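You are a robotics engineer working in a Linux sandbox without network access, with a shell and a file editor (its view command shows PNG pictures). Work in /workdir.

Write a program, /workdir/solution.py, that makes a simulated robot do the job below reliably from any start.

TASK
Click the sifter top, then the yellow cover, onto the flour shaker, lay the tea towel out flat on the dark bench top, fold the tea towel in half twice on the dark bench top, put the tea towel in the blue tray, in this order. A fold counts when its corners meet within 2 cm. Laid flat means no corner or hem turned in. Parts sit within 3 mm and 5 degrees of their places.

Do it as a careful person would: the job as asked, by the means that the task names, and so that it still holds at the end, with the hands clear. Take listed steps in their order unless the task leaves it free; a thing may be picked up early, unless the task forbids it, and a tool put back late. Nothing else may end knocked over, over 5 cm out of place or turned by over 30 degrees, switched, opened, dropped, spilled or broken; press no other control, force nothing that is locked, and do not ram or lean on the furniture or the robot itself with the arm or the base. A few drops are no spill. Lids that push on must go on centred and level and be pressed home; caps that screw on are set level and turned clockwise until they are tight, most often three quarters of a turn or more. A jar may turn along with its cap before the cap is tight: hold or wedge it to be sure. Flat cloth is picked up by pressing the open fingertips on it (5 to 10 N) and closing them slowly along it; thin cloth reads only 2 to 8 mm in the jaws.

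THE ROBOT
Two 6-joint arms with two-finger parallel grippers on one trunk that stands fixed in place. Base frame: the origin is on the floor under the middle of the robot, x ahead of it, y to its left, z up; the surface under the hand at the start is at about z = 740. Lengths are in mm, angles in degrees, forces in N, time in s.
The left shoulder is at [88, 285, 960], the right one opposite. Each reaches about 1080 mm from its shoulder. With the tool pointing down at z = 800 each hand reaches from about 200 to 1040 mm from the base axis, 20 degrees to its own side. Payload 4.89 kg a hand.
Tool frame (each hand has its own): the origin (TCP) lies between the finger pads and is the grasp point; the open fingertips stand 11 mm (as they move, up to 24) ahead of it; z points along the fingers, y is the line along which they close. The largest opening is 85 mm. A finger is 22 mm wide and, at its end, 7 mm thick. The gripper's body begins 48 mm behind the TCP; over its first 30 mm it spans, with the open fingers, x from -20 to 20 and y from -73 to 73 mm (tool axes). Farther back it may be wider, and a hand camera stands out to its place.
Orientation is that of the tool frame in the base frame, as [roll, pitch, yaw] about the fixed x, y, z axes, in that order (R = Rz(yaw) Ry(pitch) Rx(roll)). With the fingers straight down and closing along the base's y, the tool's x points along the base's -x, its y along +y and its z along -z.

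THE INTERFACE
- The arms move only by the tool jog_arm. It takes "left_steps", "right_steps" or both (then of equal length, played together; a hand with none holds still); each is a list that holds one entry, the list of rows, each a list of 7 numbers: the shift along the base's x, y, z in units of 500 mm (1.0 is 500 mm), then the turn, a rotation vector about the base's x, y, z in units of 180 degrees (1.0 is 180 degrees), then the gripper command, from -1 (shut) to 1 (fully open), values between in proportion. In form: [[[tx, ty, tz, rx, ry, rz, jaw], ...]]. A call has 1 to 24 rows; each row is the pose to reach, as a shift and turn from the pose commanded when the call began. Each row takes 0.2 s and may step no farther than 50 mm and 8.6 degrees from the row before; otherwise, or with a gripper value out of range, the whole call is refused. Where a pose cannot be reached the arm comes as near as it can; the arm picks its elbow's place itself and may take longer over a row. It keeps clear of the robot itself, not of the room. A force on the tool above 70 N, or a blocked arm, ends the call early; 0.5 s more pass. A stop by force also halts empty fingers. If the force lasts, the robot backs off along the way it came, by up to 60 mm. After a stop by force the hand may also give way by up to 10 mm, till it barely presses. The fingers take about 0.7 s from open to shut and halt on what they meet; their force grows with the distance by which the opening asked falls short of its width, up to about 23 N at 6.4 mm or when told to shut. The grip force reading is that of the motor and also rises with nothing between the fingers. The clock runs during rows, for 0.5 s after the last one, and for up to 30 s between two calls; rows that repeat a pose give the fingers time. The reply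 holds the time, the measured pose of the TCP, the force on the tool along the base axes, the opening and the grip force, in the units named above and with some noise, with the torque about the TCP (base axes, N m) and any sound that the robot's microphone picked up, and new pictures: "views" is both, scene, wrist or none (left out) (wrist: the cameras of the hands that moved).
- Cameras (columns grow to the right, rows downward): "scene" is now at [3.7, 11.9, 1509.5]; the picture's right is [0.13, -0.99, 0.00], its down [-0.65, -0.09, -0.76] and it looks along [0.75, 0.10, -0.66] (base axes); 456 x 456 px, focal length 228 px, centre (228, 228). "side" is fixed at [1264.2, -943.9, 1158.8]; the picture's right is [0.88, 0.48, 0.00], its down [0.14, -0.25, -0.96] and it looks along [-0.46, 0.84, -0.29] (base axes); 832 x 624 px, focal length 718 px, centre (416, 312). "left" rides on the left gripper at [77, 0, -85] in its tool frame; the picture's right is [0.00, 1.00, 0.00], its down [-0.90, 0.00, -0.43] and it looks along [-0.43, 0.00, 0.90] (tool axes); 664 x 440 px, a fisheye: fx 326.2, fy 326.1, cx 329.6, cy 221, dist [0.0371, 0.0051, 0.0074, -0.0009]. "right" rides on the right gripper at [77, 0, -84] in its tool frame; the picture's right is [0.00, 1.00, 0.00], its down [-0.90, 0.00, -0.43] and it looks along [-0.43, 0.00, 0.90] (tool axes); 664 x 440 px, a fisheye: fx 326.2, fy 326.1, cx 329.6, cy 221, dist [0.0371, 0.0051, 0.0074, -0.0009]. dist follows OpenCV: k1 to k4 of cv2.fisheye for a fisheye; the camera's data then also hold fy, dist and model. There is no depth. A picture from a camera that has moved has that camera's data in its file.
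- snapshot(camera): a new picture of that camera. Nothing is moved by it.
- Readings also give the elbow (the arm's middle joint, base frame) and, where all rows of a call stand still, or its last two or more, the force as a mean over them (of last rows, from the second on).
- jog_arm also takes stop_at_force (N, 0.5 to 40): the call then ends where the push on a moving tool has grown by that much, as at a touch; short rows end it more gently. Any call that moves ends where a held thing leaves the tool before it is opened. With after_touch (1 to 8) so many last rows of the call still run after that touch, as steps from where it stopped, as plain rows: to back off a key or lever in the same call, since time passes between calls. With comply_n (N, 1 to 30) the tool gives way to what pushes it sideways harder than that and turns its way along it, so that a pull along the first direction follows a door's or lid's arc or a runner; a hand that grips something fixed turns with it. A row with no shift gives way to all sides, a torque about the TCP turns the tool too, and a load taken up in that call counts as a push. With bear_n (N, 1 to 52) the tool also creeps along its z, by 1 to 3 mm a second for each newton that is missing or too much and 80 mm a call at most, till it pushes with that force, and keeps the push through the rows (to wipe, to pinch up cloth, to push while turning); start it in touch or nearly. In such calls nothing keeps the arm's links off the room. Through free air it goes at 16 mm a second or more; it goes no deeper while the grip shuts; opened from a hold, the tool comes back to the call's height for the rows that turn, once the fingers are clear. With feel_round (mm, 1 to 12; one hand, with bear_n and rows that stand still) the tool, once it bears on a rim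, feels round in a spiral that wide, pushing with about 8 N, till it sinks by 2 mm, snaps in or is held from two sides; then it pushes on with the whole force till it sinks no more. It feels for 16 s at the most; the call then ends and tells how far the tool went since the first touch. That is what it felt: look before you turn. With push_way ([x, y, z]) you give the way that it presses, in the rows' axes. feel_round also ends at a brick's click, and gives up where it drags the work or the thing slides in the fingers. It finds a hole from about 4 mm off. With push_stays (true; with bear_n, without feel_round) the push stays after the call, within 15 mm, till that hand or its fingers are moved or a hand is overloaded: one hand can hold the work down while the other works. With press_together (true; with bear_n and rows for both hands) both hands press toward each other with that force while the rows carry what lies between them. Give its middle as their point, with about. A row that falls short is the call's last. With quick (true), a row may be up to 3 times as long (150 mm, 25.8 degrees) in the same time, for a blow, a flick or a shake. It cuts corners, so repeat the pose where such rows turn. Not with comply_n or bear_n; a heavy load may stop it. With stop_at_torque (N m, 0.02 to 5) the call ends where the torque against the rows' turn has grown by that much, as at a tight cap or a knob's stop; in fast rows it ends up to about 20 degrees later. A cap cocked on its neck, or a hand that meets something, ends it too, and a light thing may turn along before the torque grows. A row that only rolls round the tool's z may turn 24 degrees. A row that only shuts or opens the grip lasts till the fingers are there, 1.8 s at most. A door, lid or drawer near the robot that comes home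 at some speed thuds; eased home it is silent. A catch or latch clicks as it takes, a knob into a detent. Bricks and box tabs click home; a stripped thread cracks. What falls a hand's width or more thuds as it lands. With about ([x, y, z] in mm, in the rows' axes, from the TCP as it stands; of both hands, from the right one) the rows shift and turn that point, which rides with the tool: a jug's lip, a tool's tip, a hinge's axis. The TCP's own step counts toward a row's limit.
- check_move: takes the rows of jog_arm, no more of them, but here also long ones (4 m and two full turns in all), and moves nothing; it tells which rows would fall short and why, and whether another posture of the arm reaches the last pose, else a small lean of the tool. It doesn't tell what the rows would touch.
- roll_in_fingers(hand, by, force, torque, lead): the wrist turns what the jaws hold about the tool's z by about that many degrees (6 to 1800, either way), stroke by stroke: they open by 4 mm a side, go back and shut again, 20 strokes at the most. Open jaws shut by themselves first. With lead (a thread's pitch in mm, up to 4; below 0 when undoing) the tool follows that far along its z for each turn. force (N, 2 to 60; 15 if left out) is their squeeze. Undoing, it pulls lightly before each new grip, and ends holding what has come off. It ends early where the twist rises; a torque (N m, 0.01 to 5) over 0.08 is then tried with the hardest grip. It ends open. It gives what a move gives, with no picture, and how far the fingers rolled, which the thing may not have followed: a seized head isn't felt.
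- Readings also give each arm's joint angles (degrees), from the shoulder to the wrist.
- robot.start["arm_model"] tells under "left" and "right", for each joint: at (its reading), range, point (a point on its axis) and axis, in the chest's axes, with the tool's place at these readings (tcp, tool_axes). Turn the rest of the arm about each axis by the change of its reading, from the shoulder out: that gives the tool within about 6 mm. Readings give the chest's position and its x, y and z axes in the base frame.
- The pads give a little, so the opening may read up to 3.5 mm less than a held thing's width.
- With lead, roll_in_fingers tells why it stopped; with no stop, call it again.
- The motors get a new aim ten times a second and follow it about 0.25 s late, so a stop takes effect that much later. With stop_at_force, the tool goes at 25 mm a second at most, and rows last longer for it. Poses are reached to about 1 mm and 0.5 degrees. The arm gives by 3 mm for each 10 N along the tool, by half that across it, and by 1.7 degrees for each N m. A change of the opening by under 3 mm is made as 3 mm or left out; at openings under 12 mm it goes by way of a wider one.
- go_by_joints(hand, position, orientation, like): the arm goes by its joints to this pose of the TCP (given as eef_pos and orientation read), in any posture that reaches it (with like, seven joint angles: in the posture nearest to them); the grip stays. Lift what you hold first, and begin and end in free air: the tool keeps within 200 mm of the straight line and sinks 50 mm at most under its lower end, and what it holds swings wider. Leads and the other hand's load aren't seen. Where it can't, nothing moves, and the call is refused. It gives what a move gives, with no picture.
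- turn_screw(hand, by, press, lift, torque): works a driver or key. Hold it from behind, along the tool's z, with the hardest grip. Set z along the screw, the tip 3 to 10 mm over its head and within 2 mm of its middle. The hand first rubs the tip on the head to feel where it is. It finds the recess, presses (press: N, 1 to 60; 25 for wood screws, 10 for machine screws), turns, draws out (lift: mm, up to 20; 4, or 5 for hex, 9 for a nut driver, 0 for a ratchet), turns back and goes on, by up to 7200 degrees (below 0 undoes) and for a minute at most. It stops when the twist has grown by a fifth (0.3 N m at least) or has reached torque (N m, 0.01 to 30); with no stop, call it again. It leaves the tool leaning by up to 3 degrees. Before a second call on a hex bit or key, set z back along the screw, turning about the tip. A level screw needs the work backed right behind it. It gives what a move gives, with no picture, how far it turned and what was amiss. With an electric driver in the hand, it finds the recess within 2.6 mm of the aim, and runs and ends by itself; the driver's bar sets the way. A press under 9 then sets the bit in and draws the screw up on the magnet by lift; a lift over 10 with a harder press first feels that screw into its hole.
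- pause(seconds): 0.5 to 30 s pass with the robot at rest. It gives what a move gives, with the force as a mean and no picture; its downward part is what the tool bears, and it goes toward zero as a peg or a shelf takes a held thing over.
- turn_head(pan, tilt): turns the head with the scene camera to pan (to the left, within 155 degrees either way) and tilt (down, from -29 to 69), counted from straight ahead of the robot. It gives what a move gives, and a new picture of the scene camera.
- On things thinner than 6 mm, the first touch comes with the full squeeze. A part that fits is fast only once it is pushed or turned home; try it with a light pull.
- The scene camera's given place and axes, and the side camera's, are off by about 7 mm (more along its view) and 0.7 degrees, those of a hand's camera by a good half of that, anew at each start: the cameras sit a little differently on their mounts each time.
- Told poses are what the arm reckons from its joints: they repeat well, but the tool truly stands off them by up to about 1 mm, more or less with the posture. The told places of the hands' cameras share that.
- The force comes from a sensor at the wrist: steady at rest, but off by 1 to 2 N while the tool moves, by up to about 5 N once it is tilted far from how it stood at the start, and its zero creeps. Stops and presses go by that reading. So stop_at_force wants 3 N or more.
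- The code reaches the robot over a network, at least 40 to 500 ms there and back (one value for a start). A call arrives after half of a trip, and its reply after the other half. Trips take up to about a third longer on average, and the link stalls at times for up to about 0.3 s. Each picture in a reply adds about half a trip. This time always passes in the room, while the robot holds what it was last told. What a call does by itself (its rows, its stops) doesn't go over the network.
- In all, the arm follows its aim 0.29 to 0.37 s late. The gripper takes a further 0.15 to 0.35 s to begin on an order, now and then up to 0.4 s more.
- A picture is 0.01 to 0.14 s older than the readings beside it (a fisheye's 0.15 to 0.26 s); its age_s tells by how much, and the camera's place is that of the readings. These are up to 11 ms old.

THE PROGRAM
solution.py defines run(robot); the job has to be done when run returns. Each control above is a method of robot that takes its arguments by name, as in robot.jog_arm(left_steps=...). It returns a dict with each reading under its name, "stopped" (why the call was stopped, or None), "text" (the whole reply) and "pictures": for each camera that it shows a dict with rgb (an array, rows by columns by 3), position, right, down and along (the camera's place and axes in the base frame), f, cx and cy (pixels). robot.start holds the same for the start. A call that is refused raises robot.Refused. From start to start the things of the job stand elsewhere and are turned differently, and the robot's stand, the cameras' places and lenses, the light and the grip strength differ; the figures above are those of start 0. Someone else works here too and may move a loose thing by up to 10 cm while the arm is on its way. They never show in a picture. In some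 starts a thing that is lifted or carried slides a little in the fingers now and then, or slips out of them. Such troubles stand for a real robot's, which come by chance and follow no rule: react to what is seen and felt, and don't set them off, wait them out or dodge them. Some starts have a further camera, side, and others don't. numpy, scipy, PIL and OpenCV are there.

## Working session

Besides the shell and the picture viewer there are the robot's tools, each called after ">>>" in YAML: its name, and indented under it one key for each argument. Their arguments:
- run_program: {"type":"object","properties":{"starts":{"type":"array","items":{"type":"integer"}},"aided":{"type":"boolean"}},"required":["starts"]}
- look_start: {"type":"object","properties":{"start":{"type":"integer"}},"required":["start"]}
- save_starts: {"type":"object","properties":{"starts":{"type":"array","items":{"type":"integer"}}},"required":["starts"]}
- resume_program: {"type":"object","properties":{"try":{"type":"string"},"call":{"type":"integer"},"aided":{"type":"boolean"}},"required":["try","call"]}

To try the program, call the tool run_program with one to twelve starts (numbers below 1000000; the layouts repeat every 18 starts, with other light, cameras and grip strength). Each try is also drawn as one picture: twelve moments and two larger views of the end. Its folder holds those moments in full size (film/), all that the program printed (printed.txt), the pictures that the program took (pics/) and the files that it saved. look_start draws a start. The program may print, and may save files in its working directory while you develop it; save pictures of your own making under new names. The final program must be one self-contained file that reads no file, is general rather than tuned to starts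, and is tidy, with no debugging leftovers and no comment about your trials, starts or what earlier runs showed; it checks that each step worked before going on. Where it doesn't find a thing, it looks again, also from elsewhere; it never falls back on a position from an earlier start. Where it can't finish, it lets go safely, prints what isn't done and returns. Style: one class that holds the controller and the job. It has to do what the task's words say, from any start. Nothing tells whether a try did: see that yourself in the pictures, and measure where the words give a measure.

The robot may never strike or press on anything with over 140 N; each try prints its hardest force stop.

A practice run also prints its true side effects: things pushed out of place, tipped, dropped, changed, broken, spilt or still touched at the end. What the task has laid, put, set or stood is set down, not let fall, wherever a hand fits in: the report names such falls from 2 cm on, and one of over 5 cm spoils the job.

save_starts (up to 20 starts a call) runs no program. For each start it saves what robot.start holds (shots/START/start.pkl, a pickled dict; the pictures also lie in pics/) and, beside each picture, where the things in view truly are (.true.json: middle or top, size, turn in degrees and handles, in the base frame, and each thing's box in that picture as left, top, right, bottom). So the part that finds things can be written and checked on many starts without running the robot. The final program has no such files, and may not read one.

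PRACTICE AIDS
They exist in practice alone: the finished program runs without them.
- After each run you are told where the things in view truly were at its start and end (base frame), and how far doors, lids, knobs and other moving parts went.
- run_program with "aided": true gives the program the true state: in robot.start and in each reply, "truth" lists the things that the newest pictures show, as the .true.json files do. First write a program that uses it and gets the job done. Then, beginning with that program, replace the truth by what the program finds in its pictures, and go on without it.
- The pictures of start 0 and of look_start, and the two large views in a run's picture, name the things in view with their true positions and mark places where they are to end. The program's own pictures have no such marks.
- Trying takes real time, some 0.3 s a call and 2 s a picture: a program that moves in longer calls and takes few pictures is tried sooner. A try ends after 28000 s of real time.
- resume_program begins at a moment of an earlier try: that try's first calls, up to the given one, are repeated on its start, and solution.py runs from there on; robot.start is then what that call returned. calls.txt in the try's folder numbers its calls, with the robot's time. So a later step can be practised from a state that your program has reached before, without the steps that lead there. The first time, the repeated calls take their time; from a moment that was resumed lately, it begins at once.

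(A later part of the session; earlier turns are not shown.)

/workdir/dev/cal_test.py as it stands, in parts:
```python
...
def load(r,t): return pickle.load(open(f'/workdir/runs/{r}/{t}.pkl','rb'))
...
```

>>> run_program:
  starts: [0,1,4,14,15,17]
  aided: true

```text
start 0: the program ran to its end; ended at 80 s after 62 calls; force stops 0; side effects: none; picture: runs/011_start0/film.png
truly, at the start (base frame, mm): flour shaker middle [653.0, 537.0, 784.0], turned -114.0 degrees; sifter top middle [682.0, 343.0, 751.0], turned 150.0 degrees; shaker cover middle [765.0, 599.0, 747.0], turned 11.0 degrees; tea towel middle [860.0, 106.0, 760.0], its own corners [[804.0, 229.0, 741.0], [800.0, 120.0, 741.0], [970.0, 1.0, 741.0], [823.0, 46.0, 773.0]], 20% lying open; dark bench top top [885.0, 100.0, 740.0], turned -90.0 degrees; linen tray top [780.0, -245.0, 744.0], turned -90.0 degrees; blue tray middle [780.0, -245.0, 755.0], turned -90.0 degrees
truly, at the end (base frame, mm): flour shaker middle [657.0, 538.0, 784.0], turned -115.0 degrees; sifter top middle [657.0, 538.0, 831.0], turned 147.0 degrees; shaker cover middle [657.0, 538.0, 841.0], turned 12.0 degrees; tea towel middle [860.0, 106.0, 760.0], its own corners [[804.0, 229.0, 741.0], [800.0, 120.0, 741.0], [970.0, 1.0, 741.0], [823.0, 46.0, 773.0]], 20% lying open; dark bench top top [885.0, 100.0, 740.0], turned -90.0 degrees; linen tray top [780.0, -245.0, 744.0], turned -90.0 degrees; blue tray middle [780.0, -245.0, 755.0], turned -90.0 degrees
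577.5 697.5 [ 781.5 -247.1] {'cover': array([767.5, 598.9, 740. ]), 'shaker': array([655.5, 532.9, 740. ]), 'sifter': array([683.5, 342.9, 740. ])} 2.229133139
again [655.9 536.7 740. ] [655.7 536.7 740. ]
touch foot [-0.3  0.1 81. ] [0.3, 0.1, 0.4]
10 foot [ 0.1  0.4 79.8] [-1.6, -0.5, 9.0] []
20 foot [-0.2 -0.  75.2] [-0.4, -0.3, 9.7] ['heard: snap']
30 foot [ 0.2  0.6 64.8] [0.2, -0.7, 11.6] []
5 tip [  0.5  -0.2 126.7] [-0.5, -0.2, 4.8] []
30 tip [  0.9  -0.1 126.5] [-3.1, -1.3, 29.1] []
5 tip [  0.8  -0.1 126.7] [-1.1, -0.4, 7.4] []
{'flour shaker': ([654.0, 537.0, 784.0], 0), 'sifter top': ([654.0, 537.0, 831.0], 0), 'shaker cover': ([765.0, 599.0, 747.0], 0)}
again [655.7 539.7 740. ] [657.1 536.9 740. ]
touch foot [-0.4  0.4 98.7] [0.6, 1.6, 0.6]
10 foot [-0.2 -0.1 94.9] [-0.8, 0.3, 7.9] []
20 foot [-0.2 -0.4 92.6] [-2.4, -0.6, 16.1] ['heard: snap']
30 foot [-0.1 -0.4 91.7] [-4.2, -0.6, 28.3] []
5 tip [ -0.1  -0.4 135.1] [-0.2, 1.2, 5.2] []
30 tip [  0.6  -0.5 134.5] [-4.1, 1.3, 28.3] []
5 tip [  0.4  -0.4 134.9] [-0.7, 1.7, 5.5] []
{'flour shaker': ([657.0, 538.0, 784.0], 0), 'sifter top': ([657.0, 538.0, 831.0], 0), 'shaker cover': ([657.0, 538.0, 841.0], 0)}
CHECKPOINT lids call 62 t=80 real 137

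start 1: the program ran to its end; ended at 81 s after 62 calls; force stops 0; side effects: none; picture: runs/011_start1/film.png
truly, at the start (base frame, mm): flour shaker middle [832.0, 403.0, 784.0], turned 114.0 degrees; sifter top middle [701.0, 624.0, 751.0], turned -149.0 degrees; shaker cover middle [743.0, 432.0, 747.0], turned -81.0 degrees; tea towel middle [831.0, 166.0, 761.0], its own corners [[798.0, 280.0, 741.0], [765.0, 195.0, 741.0], [935.0, 70.0, 741.0], [820.0, 113.0, 773.0]], 19% lying open; dark bench top top [885.0, 100.0, 740.0], turned -90.0 degrees; linen tray top [780.0, -245.0, 744.0], turned -90.0 degrees; blue tray middle [780.0, -245.0, 755.0], turned -90.0 degrees
truly, at the end (base frame, mm): flour shaker middle [836.0, 404.0, 784.0], turned 114.0 degrees; sifter top middle [836.0, 404.0, 831.0], turned -150.0 degrees; shaker cover middle [836.0, 404.0, 841.0], turned -81.0 degrees; tea towel middle [831.0, 166.0, 761.0], its own corners [[798.0, 280.0, 741.0], [765.0, 195.0, 741.0], [935.0, 70.0, 741.0], [820.0, 113.0, 773.0]], 19% lying open; dark bench top top [885.0, 100.0, 740.0], turned -90.0 degrees; linen tray top [780.0, -245.0, 744.0], turned -90.0 degrees; blue tray middle [780.0, -245.0, 755.0], turned -90.0 degrees
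575.5 698.5 [ 779.5 -245. ] {'cover': array([743.5, 433. , 740. ]), 'shaker': array([829.5, 403. , 740. ]), 'sifter': array([701.5, 619. , 740. ])} 2.100279234
again [833.1 404.4 740. ] [832.9 403.8 740. ]
touch foot [ 0.5  0.4 81.3] [-0.2, -0.7, 1.1]
10 foot [ 0.4  0.1 80.9] [-1.5, -0.7, 8.5] []
20 foot [ 0.2 -0.3 79.6] [-3.6, -2.2, 18.0] ['heard: snap']
30 foot [ 0.4  0.  77.2] [-3.3, -0.1, 26.3] []
5 tip [ -0.3  -0.6 128.1] [-0.8, -0.4, 4.3] []
30 tip [  0.3  -0.6 127.9] [-5.6, 0.5, 27.6] []
5 tip [  0.2  -0.4 128.1] [-1.6, -0.3, 6.1] []
{'flour shaker': ([835.0, 404.0, 784.0], 0), 'sifter top': ([835.0, 404.0, 831.0], 0), 'shaker cover': ([743.0, 432.0, 747.0], 0)}
again [836.9 404.4 740. ] [836.3 404.6 740. ]
touch foot [-0.1 -0.2 99.5] [-0.5, 0.2, -0.2]
10 foot [ 0.4 -0.3 95.7] [-1.1, 0.2, 6.0] []
20 foot [ 0.4 -0.3 94.7] [-2.8, -0.3, 16.5] ['heard: snap']
30 foot [ 0.3 -0.3 94.5] [-5.9, -0.4, 29.2] []
5 tip [  0.5   0.4 132. ] [-0.7, 0.0, 4.4] []
30 tip [  0.8   0.5 131.7] [-3.6, -0.1, 27.8] []
5 tip [  0.8   0.4 131.9] [-1.6, -0.3, 6.6] []
{'flour shaker': ([836.0, 404.0, 784.0], 0), 'sifter top': ([836.0, 404.0, 831.0], 0), 'shaker cover': ([836.0, 404.0, 841.0], 0)}
CHECKPOINT lids call 62 t=81 real 145

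start 4: the program ran to its end; ended at 113 s after 76 calls; force stops 0; side effects: none; picture: runs/011_start4/film.png
truly, at the start (base frame, mm): flour shaker middle [917.0, 555.0, 784.0], turned 132.0 degrees; sifter top middle [867.0, 379.0, 751.0], turned 164.0 degrees; shaker cover middle [649.0, 433.0, 747.0], turned -78.0 degrees; tea towel middle [885.0, 186.0, 762.0], its own corners [[887.0, 308.0, 741.0], [835.0, 232.0, 741.0], [954.0, 75.0, 741.0], [844.0, 107.0, 768.0]], 17% lying open; dark bench top top [885.0, 150.0, 740.0], turned -90.0 degrees; linen tray top [780.0, -195.0, 744.0], turned -90.0 degrees; blue tray middle [780.0, -195.0, 755.0], turned -90.0 degrees
truly, at the end (base frame, mm): flour shaker middle [921.0, 556.0, 784.0], turned 136.0 degrees; sifter top middle [921.0, 556.0, 831.0], turned 169.0 degrees; shaker cover middle [921.0, 556.0, 841.0], turned -78.0 degrees; tea towel middle [885.0, 186.0, 762.0], its own corners [[887.0, 308.0, 741.0], [835.0, 232.0, 741.0], [954.0, 75.0, 741.0], [844.0, 107.0, 768.0]], 17% lying open; dark bench top top [885.0, 150.0, 740.0], turned -90.0 degrees; linen tray top [780.0, -195.0, 744.0], turned -90.0 degrees; blue tray middle [780.0, -195.0, 755.0], turned -90.0 degrees
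576.5 747.5 [ 779.5 -196.5] {'cover': array([650.5, 433.5, 740. ]), 'shaker': array([912.5, 545.5, 740. ]), 'sifter': array([864.5, 377.5, 740. ])} 2.293100973
again [919.5 555.1 740. ] [919.5 555.3 740. ]
touch foot [-0.2 -0.3 81.4] [0.1, -0.3, 0.8]
10 foot [ 0.2 -0.3 81. ] [-1.6, -0.8, 10.2] []
20 foot [ 0.9 -0.4 76.5] [1.4, -1.3, 12.0] ['heard: snap']
30 foot [ 1.   0.  67.8] [-1.4, -1.1, 17.9] []
5 tip [ -0.7   0.2 127.6] [-0.3, 0.1, 5.1] []
30 tip [ -0.4   0.3 127.4] [-3.9, -0.9, 26.5] []
5 tip [ -0.4   0.2 127.6] [-1.2, -0.2, 7.3] []
{'flour shaker': ([919.0, 556.0, 784.0], 0), 'sifter top': ([919.0, 556.0, 831.0], 0), 'shaker cover': ([649.0, 433.0, 747.0], 0)}
again [922.3 556.1 740. ] [922.5 555.9 740. ]
touch foot [ 0.2 -0.1 96.7] [0.4, 0.0, 0.5]
10 foot [-0.1 -0.6 94.2] [-2.5, -1.1, 8.0] []
20 foot [ 0.1 -0.4 93. ] [-2.3, -0.4, 18.1] []
30 foot [ 0.6 -0.4 92.8] [-4.4, -0.8, 29.6] []
5 tip [ -0.3   0.3 135. ] [-0.1, -0.1, 4.3] []
30 tip [  0.1   0.1 133.6] [-2.8, -0.5, 25.5] ['heard: snap']
5 tip [  0.1   0.1 133.8] [-0.4, -0.1, 6.4] []
{'flour shaker': ([921.0, 556.0, 784.0], 0), 'sifter top': ([921.0, 556.0, 831.0], 0), 'shaker cover': ([921.0, 556.0, 841.0], 0)}
CHECKPOINT lids call 76 t=113 real 175

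start 14: the program crashed; ended at 30 s after 18 calls; force stops 0; side effects: none; picture: runs/011_start14/film.png
truly, at the start (base frame, mm): flour shaker middle [816.0, 633.0, 784.0], turned -54.0 degrees; sifter top middle [694.0, 700.0, 751.0], turned 110.0 degrees; shaker cover middle [801.0, 513.0, 747.0], turned -11.0 degrees; tea towel middle [893.0, 191.0, 765.0], its own corners [[886.0, 304.0, 741.0], [838.0, 213.0, 741.0], [978.0, 76.0, 751.0], [871.0, 98.0, 748.0]], 18% lying open; dark bench top top [885.0, 200.0, 740.0], turned -90.0 degrees; linen tray top [780.0, -145.0, 744.0], turned -90.0 degrees; blue tray middle [780.0, -145.0, 755.0], turned -90.0 degrees
truly, at the end (base frame, mm): flour shaker middle [816.0, 633.0, 784.0], turned -54.0 degrees; sifter top middle [700.0, 668.0, 751.0], turned 111.0 degrees; shaker cover middle [801.0, 513.0, 747.0], turned -11.0 degrees; tea towel middle [893.0, 191.0, 765.0], its own corners [[886.0, 304.0, 741.0], [838.0, 213.0, 741.0], [978.0, 76.0, 751.0], [871.0, 98.0, 748.0]], 18% lying open; dark bench top top [885.0, 200.0, 740.0], turned -90.0 degrees; linen tray top [780.0, -145.0, 744.0], turned -90.0 degrees; blue tray middle [780.0, -145.0, 755.0], turned -90.0 degrees
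576.5 794.5 [ 780.5 -146.8] {'cover': array([800.5, 512.2, 740. ]), 'shaker': array([814.5, 630.2, 740. ]), 'sifter': array([694.5, 690.2, 740. ])} 2.292835687
Traceback (most recent call last):
  File "solution.py", line 619, in run
    j.click_on(n)
    ~~~~~~~~~~^^^
  File "solution.py", line 545, in click_on
    self.travel({LEFT: (over + 45 * heading(yaw), rotation)}, over[2] - BENCH_Z)
    ~~~~~~~~~~~^^^^^^^^^^^^^^^^^^^^^^^^^^^^^^^^^^^^^^^^^^^^^^^^^^^^^^^^^^^^^^^^^
  File "solution.py", line 228, in travel
    self.move(ways, rest=rest)
    ~~~~~~~~~^^^^^^^^^^^^^^^^^
  File "solution.py", line 216, in move
    finished = self.play({hand: way + way[-1:] * rest for hand, way in rows.items()}, **options)
  File "solution.py", line 189, in play
    raise RuntimeError(f"the {hand} hand lost its load")
RuntimeError: the left hand lost its load

start 15: the program ran to its end; ended at 111 s after 62 calls; force stops 0; side effects: none; picture: runs/011_start15/film.png
truly, at the start (base frame, mm): flour shaker middle [708.0, 327.0, 784.0], turned -50.0 degrees; sifter top middle [735.0, 459.0, 751.0], turned 171.0 degrees; shaker cover middle [735.0, 608.0, 747.0], turned -6.0 degrees; tea towel middle [830.0, 204.0, 761.0], its own corners [[818.0, 326.0, 741.0], [769.0, 244.0, 741.0], [903.0, 84.0, 754.0], [823.0, 116.0, 776.0]], 19% lying open; dark bench top top [885.0, 200.0, 740.0], turned -90.0 degrees; linen tray top [780.0, -145.0, 744.0], turned -90.0 degrees; blue tray middle [780.0, -145.0, 755.0], turned -90.0 degrees
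truly, at the end (base frame, mm): flour shaker middle [711.0, 330.0, 784.0], turned -54.0 degrees; sifter top middle [711.0, 330.0, 831.0], turned 165.0 degrees; shaker cover middle [711.0, 330.0, 841.0], turned -10.0 degrees; tea towel middle [830.0, 204.0, 761.0], its own corners [[818.0, 326.0, 741.0], [769.0, 244.0, 741.0], [903.0, 84.0, 754.0], [823.0, 116.0, 776.0]], 19% lying open; dark bench top top [885.0, 200.0, 740.0], turned -90.0 degrees; linen tray top [780.0, -145.0, 744.0], turned -90.0 degrees; blue tray middle [780.0, -145.0, 755.0], turned -90.0 degrees
577.5 798.5 [ 781.5 -145.4] {'cover': array([735.5, 608.6, 740. ]), 'shaker': array([707.5, 330.6, 740. ]), 'sifter': array([735.5, 458.6, 740. ])} 1.904692872
again [709.5 328.6 740. ] [709.5 328.2 740. ]
touch foot [ 0.2 -0.  83.8] [0.1, -0.2, 2.3]
10 foot [ 0.4 -0.1 83.5] [-1.5, -0.3, 9.2] []
20 foot [ 0.2 -0.2 82.3] [-3.6, 0.3, 18.2] ['heard: snap']
30 foot [ 0.9 -0.3 75.7] [-1.3, -0.5, 20.4] []
5 tip [  0.    0.3 125.7] [-0.2, 0.1, 5.2] []
30 tip [  0.4  -0.1 125.3] [-4.8, 0.2, 28.1] []
5 tip [  0.3  -0.1 125.5] [-0.1, -0.1, 5.4] []
{'flour shaker': ([709.0, 328.0, 784.0], 0), 'sifter top': ([709.0, 328.0, 831.0], 0), 'shaker cover': ([735.0, 608.0, 747.0], 0)}
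again [711.7 328.8 740. ] [711.7 329.  740. ]
touch foot [ 0.8  0.1 99.1] [0.0, -0.5, 0.6]
10 foot [ 0.8  0.6 95.5] [-0.7, -0.2, 4.5] []
20 foot [ 0.3  0.5 94.1] [-3.7, 0.2, 17.6] ['heard: snap']
30 foot [ 1.1  0.6 90.4] [-4.9, 0.4, 27.2] []
5 tip [  0.6  -0.3 131.9] [-0.4, 0.1, 5.0] []
30 tip [  0.8  -0.4 131.6] [-2.9, 0.5, 27.3] []
5 tip [  0.6  -0.4 131.9] [1.2, 0.7, 7.2] []
{'flour shaker': ([711.0, 330.0, 784.0], 0), 'sifter top': ([711.0, 330.0, 831.0], 0), 'shaker cover': ([711.0, 330.0, 841.0], 0)}
CHECKPOINT lids call 62 t=110 real 163

start 17: the program ran to its end; ended at 84 s after 62 calls; force stops 0; side effects: none; picture: runs/011_start17/film.png
truly, at the start (base frame, mm): flour shaker middle [752.0, 362.0, 784.0], turned -174.0 degrees; sifter top middle [653.0, 409.0, 751.0], turned 110.0 degrees; shaker cover middle [672.0, 506.0, 747.0], turned -134.0 degrees; tea towel middle [859.0, 151.0, 762.0], its own corners [[792.0, 249.0, 741.0], [802.0, 155.0, 741.0], [988.0, 105.0, 741.0], [855.0, 83.0, 762.0]], 18% lying open; dark bench top top [885.0, 100.0, 740.0], turned -90.0 degrees; linen tray top [780.0, -245.0, 744.0], turned -90.0 degrees; blue tray middle [780.0, -245.0, 755.0], turned -90.0 degrees
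truly, at the end (base frame, mm): flour shaker middle [756.0, 364.0, 784.0], turned -175.0 degrees; sifter top middle [756.0, 364.0, 831.0], turned 109.0 degrees; shaker cover middle [756.0, 364.0, 841.0], turned -134.0 degrees; tea towel middle [859.0, 151.0, 762.0], its own corners [[792.0, 249.0, 741.0], [802.0, 155.0, 741.0], [988.0, 105.0, 741.0], [855.0, 83.0, 762.0]], 18% lying open; dark bench top top [885.0, 100.0, 740.0], turned -90.0 degrees; linen tray top [780.0, -245.0, 744.0], turned -90.0 degrees; blue tray middle [780.0, -245.0, 755.0], turned -90.0 degrees
576.5 698.5 [ 780.5 -244.5] {'cover': array([672.5, 506.5, 740. ]), 'shaker': array([752.5, 366.5, 740. ]), 'sifter': array([654.5, 410.5, 740. ])} 2.484262471
again [753.1 363.5 740. ] [753.5 363.1 740. ]
touch foot [-0.1 -0.1 81.1] [0.3, 0.6, 0.3]
10 foot [ 0.3 -0.3 80.1] [-1.8, 0.5, 8.9] ['heard: snap']
20 foot [ 0.8 -0.2 80.1] [-4.2, 0.7, 19.9] []
30 foot [ 1.2 -0.2 75.9] [-2.9, 0.2, 23.3] []
5 tip [  0.2   0.3 125.7] [-0.4, 0.9, 4.7] []
30 tip [  0.3   0.3 125.5] [-3.1, 0.6, 29.0] []
5 tip [  0.    0.4 125.7] [1.6, 0.9, 6.8] []
{'flour shaker': ([754.0, 363.0, 784.0], 0), 'sifter top': ([754.0, 363.0, 831.0], 0), 'shaker cover': ([672.0, 506.0, 747.0], 0)}
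again [755.9 364.9 740. ] [756.1 364.3 740. ]
touch foot [-0.7 -0.3 99.4] [0.3, -0.2, -0.4]
10 foot [-0.6 -0.3 95.2] [-0.4, -1.5, 7.1] []
20 foot [ 0.1 -0.7 94.2] [-4.0, -2.6, 18.4] ['heard: snap']
30 foot [ 0.1 -0.5 93.6] [-4.8, -2.3, 29.1] []
5 tip [  0.2  -0.9 131.7] [-1.3, 0.4, 4.3] []
30 tip [  0.9  -0.6 131.5] [-6.0, 0.6, 28.1] []
5 tip [  0.8  -0.7 131.8] [-1.1, 0.3, 4.6] []
{'flour shaker': ([756.0, 364.0, 784.0], 0), 'sifter top': ([756.0, 364.0, 831.0], 0), 'shaker cover': ([756.0, 364.0, 841.0], 0)}
CHECKPOINT lids call 62 t=83 real 139
```

```bash
cd /workdir && cat runs/011_start14/log.txt | cut -c1-260; cat runs/011_start4/log.txt | cut -c1-200 | sed -n 9,40p
```

```text
1 t=3.5 survey {} | l [719.9, 430.7, 1109.8] F[-0.3, 0.6, -0.3] w85.1 g0.1 | r [729.8, -39.9, 1010.3] F[-0.1, 0.4, 0.4] w85.1 g0.1 
2 snapshot {'camera': 'left'} survey>picture>picture
3 snapshot {'camera': 'right'} survey>picture>picture
4 t=7.3 survey {} | l [779.8, 329.2, 999.8] F[-0.4, 0.4, 0.5] w85.1 g0.0 | r [745.2, -259.7, 1089.6] F[0.6, 0.3, 0.1] w85.1 g0.1 
5 snapshot {'camera': 'left'} survey>picture>picture
6 snapshot {'camera': 'right'} survey>picture>picture
7 t=11.1 survey {} | l [780.3, 289.8, 1120.1] F[0.1, 0.3, -0.4] w85.1 g0.1 
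8 snapshot {'camera': 'left'} survey>picture>picture
9 t=16.6 click_on>locate>travel {} | l [839.0, 630.8, 915.2] F[0.0, -0.2, -0.1] w85.1 g0.1 
10 snapshot {'camera': 'left'} locate>picture>picture
11 t=18.9 take_part>locate>travel {} | l [719.2, 690.2, 915.1] F[0.3, -0.1, -0.2] w85.1 g0.1 
12 snapshot {'camera': 'left'} locate>picture>picture
13 t=22.1 click_on>take_part>travel {} | l [690.6, 697.1, 838.7] F[0.2, -0.3, 0.7] w78.4 g0.1 
14 snapshot {'camera': 'left'} take_part>picture>picture
15 t=23.7 click_on>take_part {} | l [689.2, 696.6, 789.0] F[0.4, -0.6, 0.7] w78.4 g0.1 
16 t=25.7 click_on>take_part {'stop_at_force': 8} | l [689.7, 696.8, 764.2] F[0.3, -0.8, 0.6] w78.4 g0.1 
17 t=27.7 click_on>take_part>set_jaws {} | l [689.7, 696.7, 764.3] F[0.2, -0.5, 0.6] w58.8 g25.5 
18 t=29.5 click_on>travel {} | l [742.3, 681.8, 887.1] F[0.0, -0.6, 0.3] w0.0 g12.0 ['stopped in row 5 (left hand): the held thing left the tool; the commanded pose is now the measured one']
9 t=16.1 click_on>locate>travel {} | l [937.4, 545.4, 914.4] F[0.1, -0.1, -0.4] w85.2 g0.1 
10 snapshot {'camera': 'left'} locate>picture>picture
11 t=18.8 take_part>locate>travel {} | l [890.0, 377.0, 915.0] F[0.3, 0.2, 0.3] w85.2 g0.0 
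12 snapshot {'camera': 'left'} locate>picture>picture
13 t=21.0 click_on>take_part>travel {} | l [868.9, 379.1, 836.9] F[0.0, 0.2, 0.0] w78.4 g0.1 
14 snapshot {'camera': 'left'} take_part>picture>picture
15 t=22.6 click_on>take_part {} | l [869.3, 378.9, 787.0] F[0.8, 0.1, 0.0] w78.4 g0.0 
16 t=24.7 click_on>take_part {'stop_at_force': 8} | l [869.1, 379.1, 761.9] F[0.4, 0.0, 0.3] w78.4 g0.1 
17 t=26.6 click_on>take_part>set_jaws {} | l [869.4, 379.1, 765.7] F[-1.7, 0.2, 8.1] w0.0 g18.3 
18 t=28.9 take_part>let_go>set_jaws {} | l [869.2, 379.1, 765.3] F[0.0, 0.0, 0.0] w78.0 g0.0 
19 t=31.1 take_part>locate>travel {} | l [893.8, 378.8, 914.9] F[-0.1, 0.1, -0.2] w78.0 g0.0 
20 snapshot {'camera': 'left'} locate>picture>picture
21 t=34.1 locate>search_parts>travel {} | l [740.3, 497.4, 1079.8] F[0.8, -0.6, 0.1] w78.0 g0.0 
22 snapshot {'camera': 'left'} search_parts>picture>picture
23 t=36.7 locate>search_parts>travel {} | l [739.8, 317.3, 1080.1] F[0.2, 0.0, -0.1] w78.0 g0.1 
24 snapshot {'camera': 'left'} search_parts>picture>picture
25 t=39.7 take_part>locate>travel {} | l [829.6, 436.1, 915.0] F[0.4, 0.2, 0.3] w78.0 g0.1 
26 snapshot {'camera': 'left'} locate>picture>picture
27 t=42.0 click_on>take_part>travel {} | l [807.8, 436.6, 836.7] F[-0.1, 0.0, 0.2] w78.0 g0.1 
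28 snapshot {'camera': 'left'} take_part>picture>picture
29 t=43.6 click_on>take_part {} | l [808.1, 437.2, 786.8] F[0.2, -0.1, 0.4] w78.0 g0.2 
30 t=45.7 click_on>take_part {'stop_at_force': 8} | l [808.2, 437.2, 761.8] F[-0.2, 0.1, 0.0] w78.0 g0.1 
31 t=48.0 click_on>take_part>set_jaws {} | l [808.2, 437.2, 761.8] F[0.1, 0.0, 0.1] w59.2 g21.7 
32 t=50.8 click_on>travel {} | l [961.0, 553.8, 884.4] F[0.4, 0.1, -0.4] w59.2 g21.4 ['left hand out of reach, approached as far as the arm can: row 8 (row 8: joint 3 at its end (1 is at the shoulder)
33 snapshot {'camera': 'left'} click_on>picture>picture
34 t=52.9 click_on {} | l [920.5, 554.7, 854.1] F[0.1, -0.1, 0.2] w59.2 g22.2 
35 snapshot {'camera': 'left'} click_on>picture>picture
36 t=55.2 click_on {'stop_at_force': 5} | l [920.0, 554.9, 843.2] F[0.1, -0.3, 0.8] w59.2 g21.4 ["stopped in row 6 (left hand): the force on the tool changed by as much as was asked; the commanded pos
37 t=56.7 click_on {'bear_n': 10, 'push_way': [0, 0, -1]} | l [920.4, 554.9, 842.8] F[-1.6, -0.8, 10.2] w59.2 g22.0 
38 t=58.2 click_on {'bear_n': 20, 'push_way': [0, 0, -1]} | l [921.1, 554.8, 838.3] F[1.4, -1.3, 12.0] w59.2 g21.2 ['heard: snap']
39 t=59.7 click_on {'bear_n': 30, 'push_way': [0, 0, -1]} | l [921.2, 555.2, 829.6] F[-1.4, -1.1, 17.9] w58.4 g20.6 
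40 t=62.2 click_on>let_go>set_jaws {} | l [921.3, 555.2, 829.5] F[0.1, -0.1, 0.5] w78.8 g0.1 
```

View /workdir/runs/011_start14/film.png

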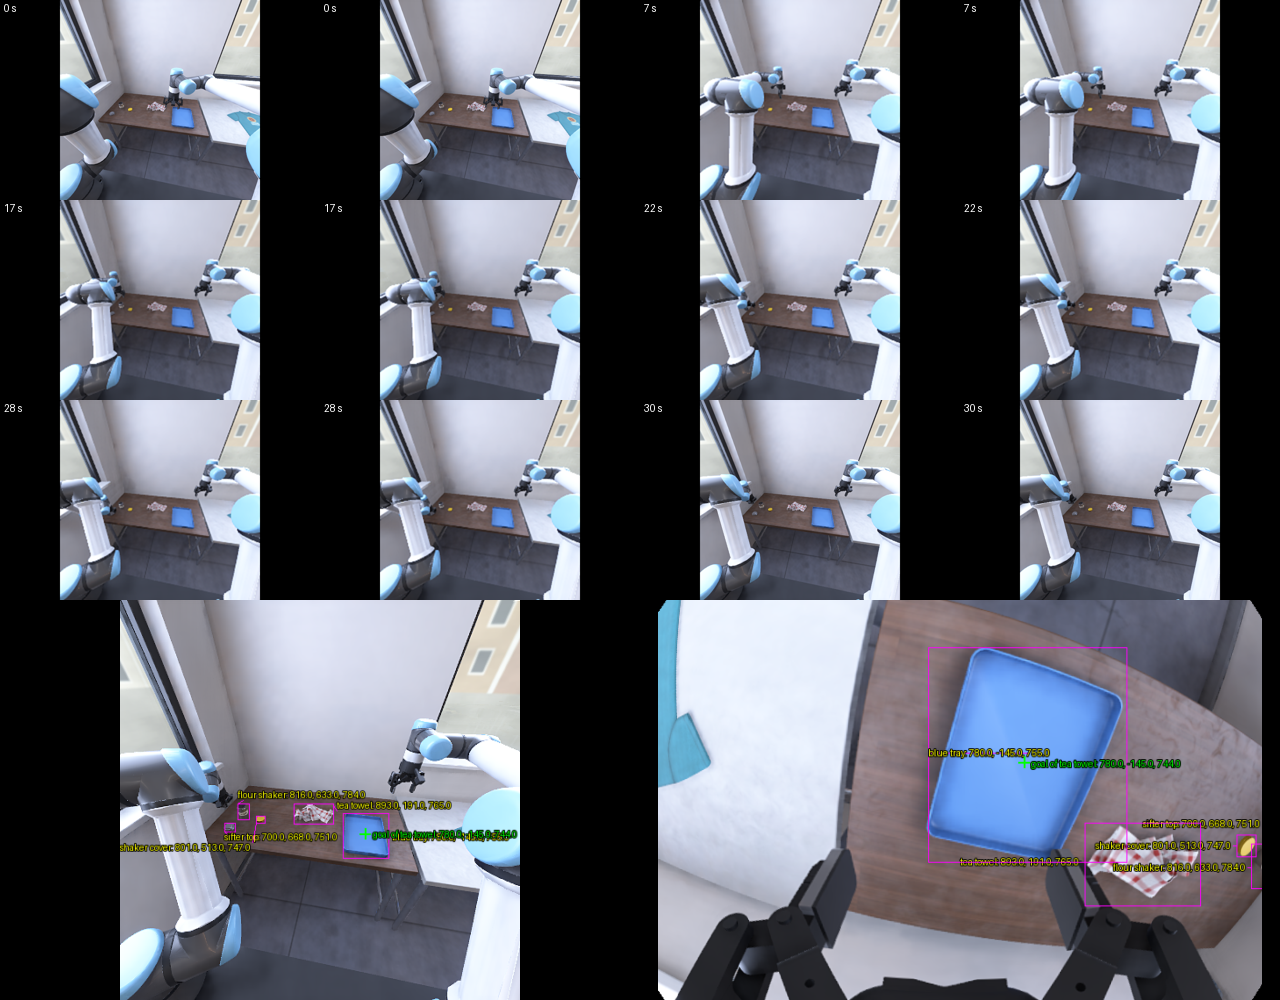

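```bash
cd /workdir/dev && tail -n 75 e7.py | cut -c1-220; grep -n "def pinch" -A22 e6.py | head -50 | cut -c1-200
```

```text
def run(robot):
    s = Base(robot); T = dict(s.truth)
    s.move(left=([760, 430, 1100], down(0), 85), right=([560, -330, 1060], down(10)), hold=1)
    s.snap("left", "v0"); s.snap("right", "vr"); s.snap("scene", "vs"); T = dict(s.truth)
    s.move(left=([760, 140, 1100], down(0), 85), hold=1); s.snap("left", "v1")
    for i, name in enumerate(("shaker cover", "sifter top", "flour shaker")):
        c = np.array(T[name]["centre"])
        s.move(left=([c[0], c[1], 915], down(0), 85), hold=1); s.snap("left", "n%d_0" % i)
        if i != 1:
            s.move(left=([c[0], c[1], 915], down(-90 if i else 80), 85), hold=1); s.snap("left", "n%d_1" % i)
    print("real", time.time() - T0, s.r["t"])
```

```bash
cd /workdir/dev && cat e5.py e6.py | cut -c1-200 | head -90
```

```text
def both(x, z, lean, yl, yr, j=None): return dict(left=([x, yl, z], down(-90, lean, 0), j), right=([x, yr, z], down(90, lean, 0), j))
def run(robot):
    s = Base(robot)
    def way(ws, **kw): s.move(left=[w["left"] for w in ws], right=[w["right"] for w in ws], **kw)
    way([both(620, 860, 0, 275, -100, 40)])
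    pinch(s, {"left": ((620, 275), down(-90)), "right": ((615, -100), down(90))}, tag="p")
    yl, yr = 280, -95
    way([both(700, 900, 10, yl, yr), both(900, 1080, 40, yl, yr)], step=40)
    s.corners(tag="s1")
    way([both(940, 1040, 40, yl, yr), both(800, 900, 40, yl, yr), both(690, 800, 45, yl, yr), both(632, 770, 45, yl, yr)], step=30)
    s.corners(tag="s2")
    way([both(632, 770, 45, yl, yr, 25)], hold=2)
    s.move(left=[([600, yl, 790],), ([590, yl, 860],), ([800, 90, 1050], down(-10, 10), 85)], right=[([600, yr, 790],), ([590, yr, 860],), ([600, -250, 1000], down(60), 85)], hold=1)
    c = s.corners(tag="s3"); s.snap("left", "l3")
    near = c[np.argsort(c[:, 0])[:2]]; far = c[np.argsort(c[:, 0])[2:]]
    near = near[np.argsort(-near[:, 1])]; far = far[np.argsort(-far[:, 1])]
    st = {"left": near[0][:2] + [15, -18], "right": near[1][:2] + [15, 18]}
    en = {"left": far[0][:2] + [-30, -18], "right": far[1][:2] + [-30, 18]}
    R = {"left": down(-90), "right": down(90)}
    s.move(**{h: ([*st[h], 860], R[h], 40) for h in HANDS})
    pinch(s, {h: (st[h], R[h]) for h in HANDS}, tag="q")
    prof = [(0.1, 40), (0.3, 90), (0.5, 110), (0.7, 85), (0.9, 35), (1.0, 10)]
    s.move(**{h: [([*(st[h] + (en[h] - st[h]) * t), 764 + z], R[h]) for t, z in prof] for h in HANDS}, step=25, hold=1)
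    s.corners(tag="s4")
    s.move(left=(None, None, 70), right=(None, None, 70), hold=3)
    s.corners(tag="s5")
    s.move(left=[([*en["left"], 860],), ([820, 90, 1000], down(-10, 10), 85)], right=[([*en["right"], 860],), ([600, -250, 1000], down(60), 85)], hold=1)
    c = s.corners(tag="s6"); s.snap("left", "l6")
def both(x, z, lean, yl, yr, j=None): return dict(left=([x, yl, z], down(-90, lean, 0), j), right=([x, yr, z], down(90, lean, 0), j))
def order(c):
    near = c[np.argsort(c[:, 0])[:2]]; far = c[np.argsort(c[:, 0])[2:]]
    return near[np.argsort(-near[:, 1])], far[np.argsort(-far[:, 1])]
def run(robot):
    s = Base(robot)
    def way(ws, **kw): s.move(left=[w["left"] for w in ws], right=[w["right"] for w in ws], **kw)
    s.grip("left", 40)
    s.move(left=[([600, 360, 830],), ([820, 143, 860], down(-125), 40)])
    c = s.corners()
    u = c[0] - c[3]; u[2] = 0; u /= np.linalg.norm(u); v = np.array([u[1], -u[0], 0])
    p = c[3] + 16 * u + 15 * v
    pinch(s, {"left": (p[:2], down(-125))})
    yl, yr = 288, -97
    s.move(left=[([p[0], p[1], 850],), ([850, yl, 1090], down(-90, 35, 0))], right=[([660, -130, 880],), ([850, yr, 1090], down(90, 35, 0))], step=40)
    way([both(900, 1050, 40, yl, yr), both(830, 990, 40, yl, yr), both(640, 820, 45, yl, yr), both(530, 775, 45, yl, yr)], step=30)
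    s.corners(tag="s1")
    way([both(530, 775, 45, yl, yr, 30)] * 3 + [both(490, 800, 45, yl, yr, 30), both(500, 880, 30, yl, yr, 0)])
    s.move(left=([720, 90, 1050], down(-10, 0), 0), right=([700, -200, 900], down(90, 25, 0)), hold=1)
    c = s.corners(tag="s2"); s.snap("left", "l2"); s.show("left", "empty")
    near, far = order(c)
    a = down(-90, 25, 0).apply([0, 0, 1]) * 24
    st = {"left": far[0] + [-20, -18, 0] - a, "right": far[1] + [-20, 18, 0] - a}
    R = {"left": down(-90, 25, 0), "right": down(90, 25, 0)}
    for h in HANDS: st[h][2] = 740 - a[2] + 6
    s.move(**{h: [(st[h] + [0, 0, 70], R[h], 0), (st[h],)] for h in HANDS})
    s.rows({h: [(*s.cmd[h], 0)] * 2 for h in HANDS}, bear_n=4); s.show("left"); s.show("right")
    en = {"left": np.array([895, 292, 0]), "right": np.array([895, -95, 0])}
    for h in HANDS: en[h][2] = s.cmd[h][0][2]
    s.move(**{h: (en[h],) for h in HANDS}, step=12, bear_n=4); s.show("left"); s.show("right")
    s.move(left=[(en["left"] + [0, 0, 60],), ([740, 90, 1050], down(-10, 0), 85)], right=[(en["right"] + [0, 0, 60],), ([700, -200, 900], down(90, 0, 0), 40)], hold=1)
    c = s.corners(tag="s3"); s.snap("left", "l3")
    near, far = order(c); mid = (near + far) / 2
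    st = {"left": mid[0][:2] + [0, -18], "right": mid[1][:2] + [0, 18]}
    R = {"left": down(-90), "right": down(90)}
    s.move(**{h: ([*st[h], 860], R[h], 40) for h in HANDS})
    pinch(s, {h: (st[h], R[h]) for h in HANDS}, tag="q")
    x = mid[:, 0].mean(); yl, yr = st["left"][1], st["right"][1]
    way([both(x, 850, 0, yl, yr), both(x + 20, 925, 0, yl, yr), both(x + 60, 925, 20, yl, yr)], step=25, hold=1)
    s.corners(tag="s4")
    way([both(x + 50, 895, 25, yl, yr), both(x, 860, 35, yl, yr), both(x - 70, 795, 45, yl, yr), both(x - 120, 770, 50, yl, yr)], step=20)
    s.corners(tag="s5")
    way([both(x - 120, 770, 50, yl, yr, 25)] * 3 + [both(x - 155, 785, 50, yl, yr), both(x - 160, 860, 40, yl, yr)])
    s.move(left=([720, 90, 1000], down(-10, 0), 85), right=([600, -250, 1000], down(60), 85), hold=1)
    c = s.corners(tag="s6"); s.snap("left", "l6")
```

```bash
cd /workdir/dev && grep -n "def pinch" -A16 base.py e*.py | cut -c1-220 | head -24; grep -n "def corners" -A10 base.py | cut -c1-200; cat e4.py | cut -c1-200 | tail -32; python3 -c "
import pickle;d=pickle.load(open('../runs/011_start0/008_l_survey.pkl','rb'));print(d['truth']['tea towel'])"
```

```text
base.py:107:def pinch(s, tg, w=40, f=7, n=6, tag=None):
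base.py-108-    """tg: hand -> (xy, R)"""
base.py-109-    s.move(**{h: [([*xy, 800], R, w), ([*xy, 740 + tip(w) + 5], R, w)] for h, (xy, R) in tg.items()})
base.py-110-    r = s.rows({h: [(*s.cmd[h], w)] * 3 for h in tg}, bear_n=f)
base.py-111-    for h in tg: s.show(h, "touch")
base.py-112-    r = s.rows({h: [(*s.cmd[h], w * (1 - (i + 1) / n)) for i in range(n)] for h in tg}, bear_n=f)
base.py-113-    for h in tg:
base.py-114-        s.show(h, "shut")
base.py-115-        if tag: s.snap(h, tag + h)
101:    def corners(s, cam="side", tag=None):
102-        s.snap(cam, tag); t = s.truth["tea towel"]; c = np.array(t["own_corners"])
103-        print("  corners", c.astype(int).tolist(), "d", np.linalg.norm(c - np.roll(c, -1, 0), axis=1), np.linalg.norm(c[:2] - c[2:], axis=1), "open", t["lies_open"], "top", t["top_z"], "t=%.1f" % 
104-        return c
105-T0 = time.time()
106-def tip(w): return 24 - (57.15 - np.sqrt(57.15 ** 2 - (w / 2 - 4.6) ** 2)) * 0.9
107-def pinch(s, tg, w=40, f=7, n=6, tag=None):
108-    """tg: hand -> (xy, R)"""
109-    s.move(**{h: [([*xy, 800], R, w), ([*xy, 740 + tip(w) + 5], R, w)] for h, (xy, R) in tg.items()})
110-    r = s.rows({h: [(*s.cmd[h], w)] * 3 for h in tg}, bear_n=f)
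111-    for h in tg: s.show(h, "touch")
def run(robot):
    s = Base(robot)
    s.grip("left", 40)
    s.move(left=[([600, 360, 830],), ([760, 120, 950], down(-20), 85)], hold=1)
    s.snap("left", "l0"); c = s.corners(tag="s0")
    u = c[0] - c[3]; u[2] = 0; u /= np.linalg.norm(u); v = np.array([u[1], -u[0], 0])
    p = c[3] + 16 * u + 15 * v
    yaw = np.degrees(np.arctan2(u[1], u[0])); print(yaw, p)
    s.move(left=([p[0], p[1], 850], down(yaw), 40))
    pinch(s, {"left": (p[:2], down(yaw))}, tag="p")
    s.move(left=[([p[0], p[1], 850],), ([850, 270, 1080], down(-90, 35, 0))], right=[([660, -130, 880],), ([850, -90, 1080], down(90, 35, 0))], step=30, hold=1)
    s.corners(tag="s1"); s.show("left"); s.snap("left", "l1"); s.snap("scene", "c1")
    def both(x, z, lean): return dict(left=([x, 277, z], down(-90, lean, 0)), right=([x, -97, z], down(90, lean, 0)))
    ws = [both(940, 1060, 40), both(930, 1020, 40), both(800, 900, 40), both(680, 800, 45), both(620, 775, 45)]
    s.move(left=[w["left"] for w in ws], right=[w["right"] for w in ws], step=30, hold=1)
    s.corners(tag="s2"); s.snap("scene", "c2")
    s.move(left=(None, None, 25), right=(None, None, 25), hold=2)
    s.move(left=[([590, 277, 790],), ([580, 277, 860],), ([780, 100, 1000], down(-10), 85)], right=[([590, -97, 790],), ([580, -97, 860],), ([600, -250, 1000], down(20), 85)], hold=1)
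    s.corners(tag="s3"); s.snap("left", "l3"); s.snap("scene", "c3")
{'name': 'tea towel', 'centre': [860.0, 106.0, 760.0], 'corners': [[867.0, -11.0, 741.0], [970.0, 1.0, 741.0], [796.0, 233.0, 754.0], [765.0, 182.0, 756.0]], 'top_z': 799.0, 'own_corners': [[804.0, 229.0, 741.0], [800.0, 120.0, 741.0], [970.0, 1.0, 741.0], [823.0, 46.0, 773.0]], 'lies_open': 0.2}
```

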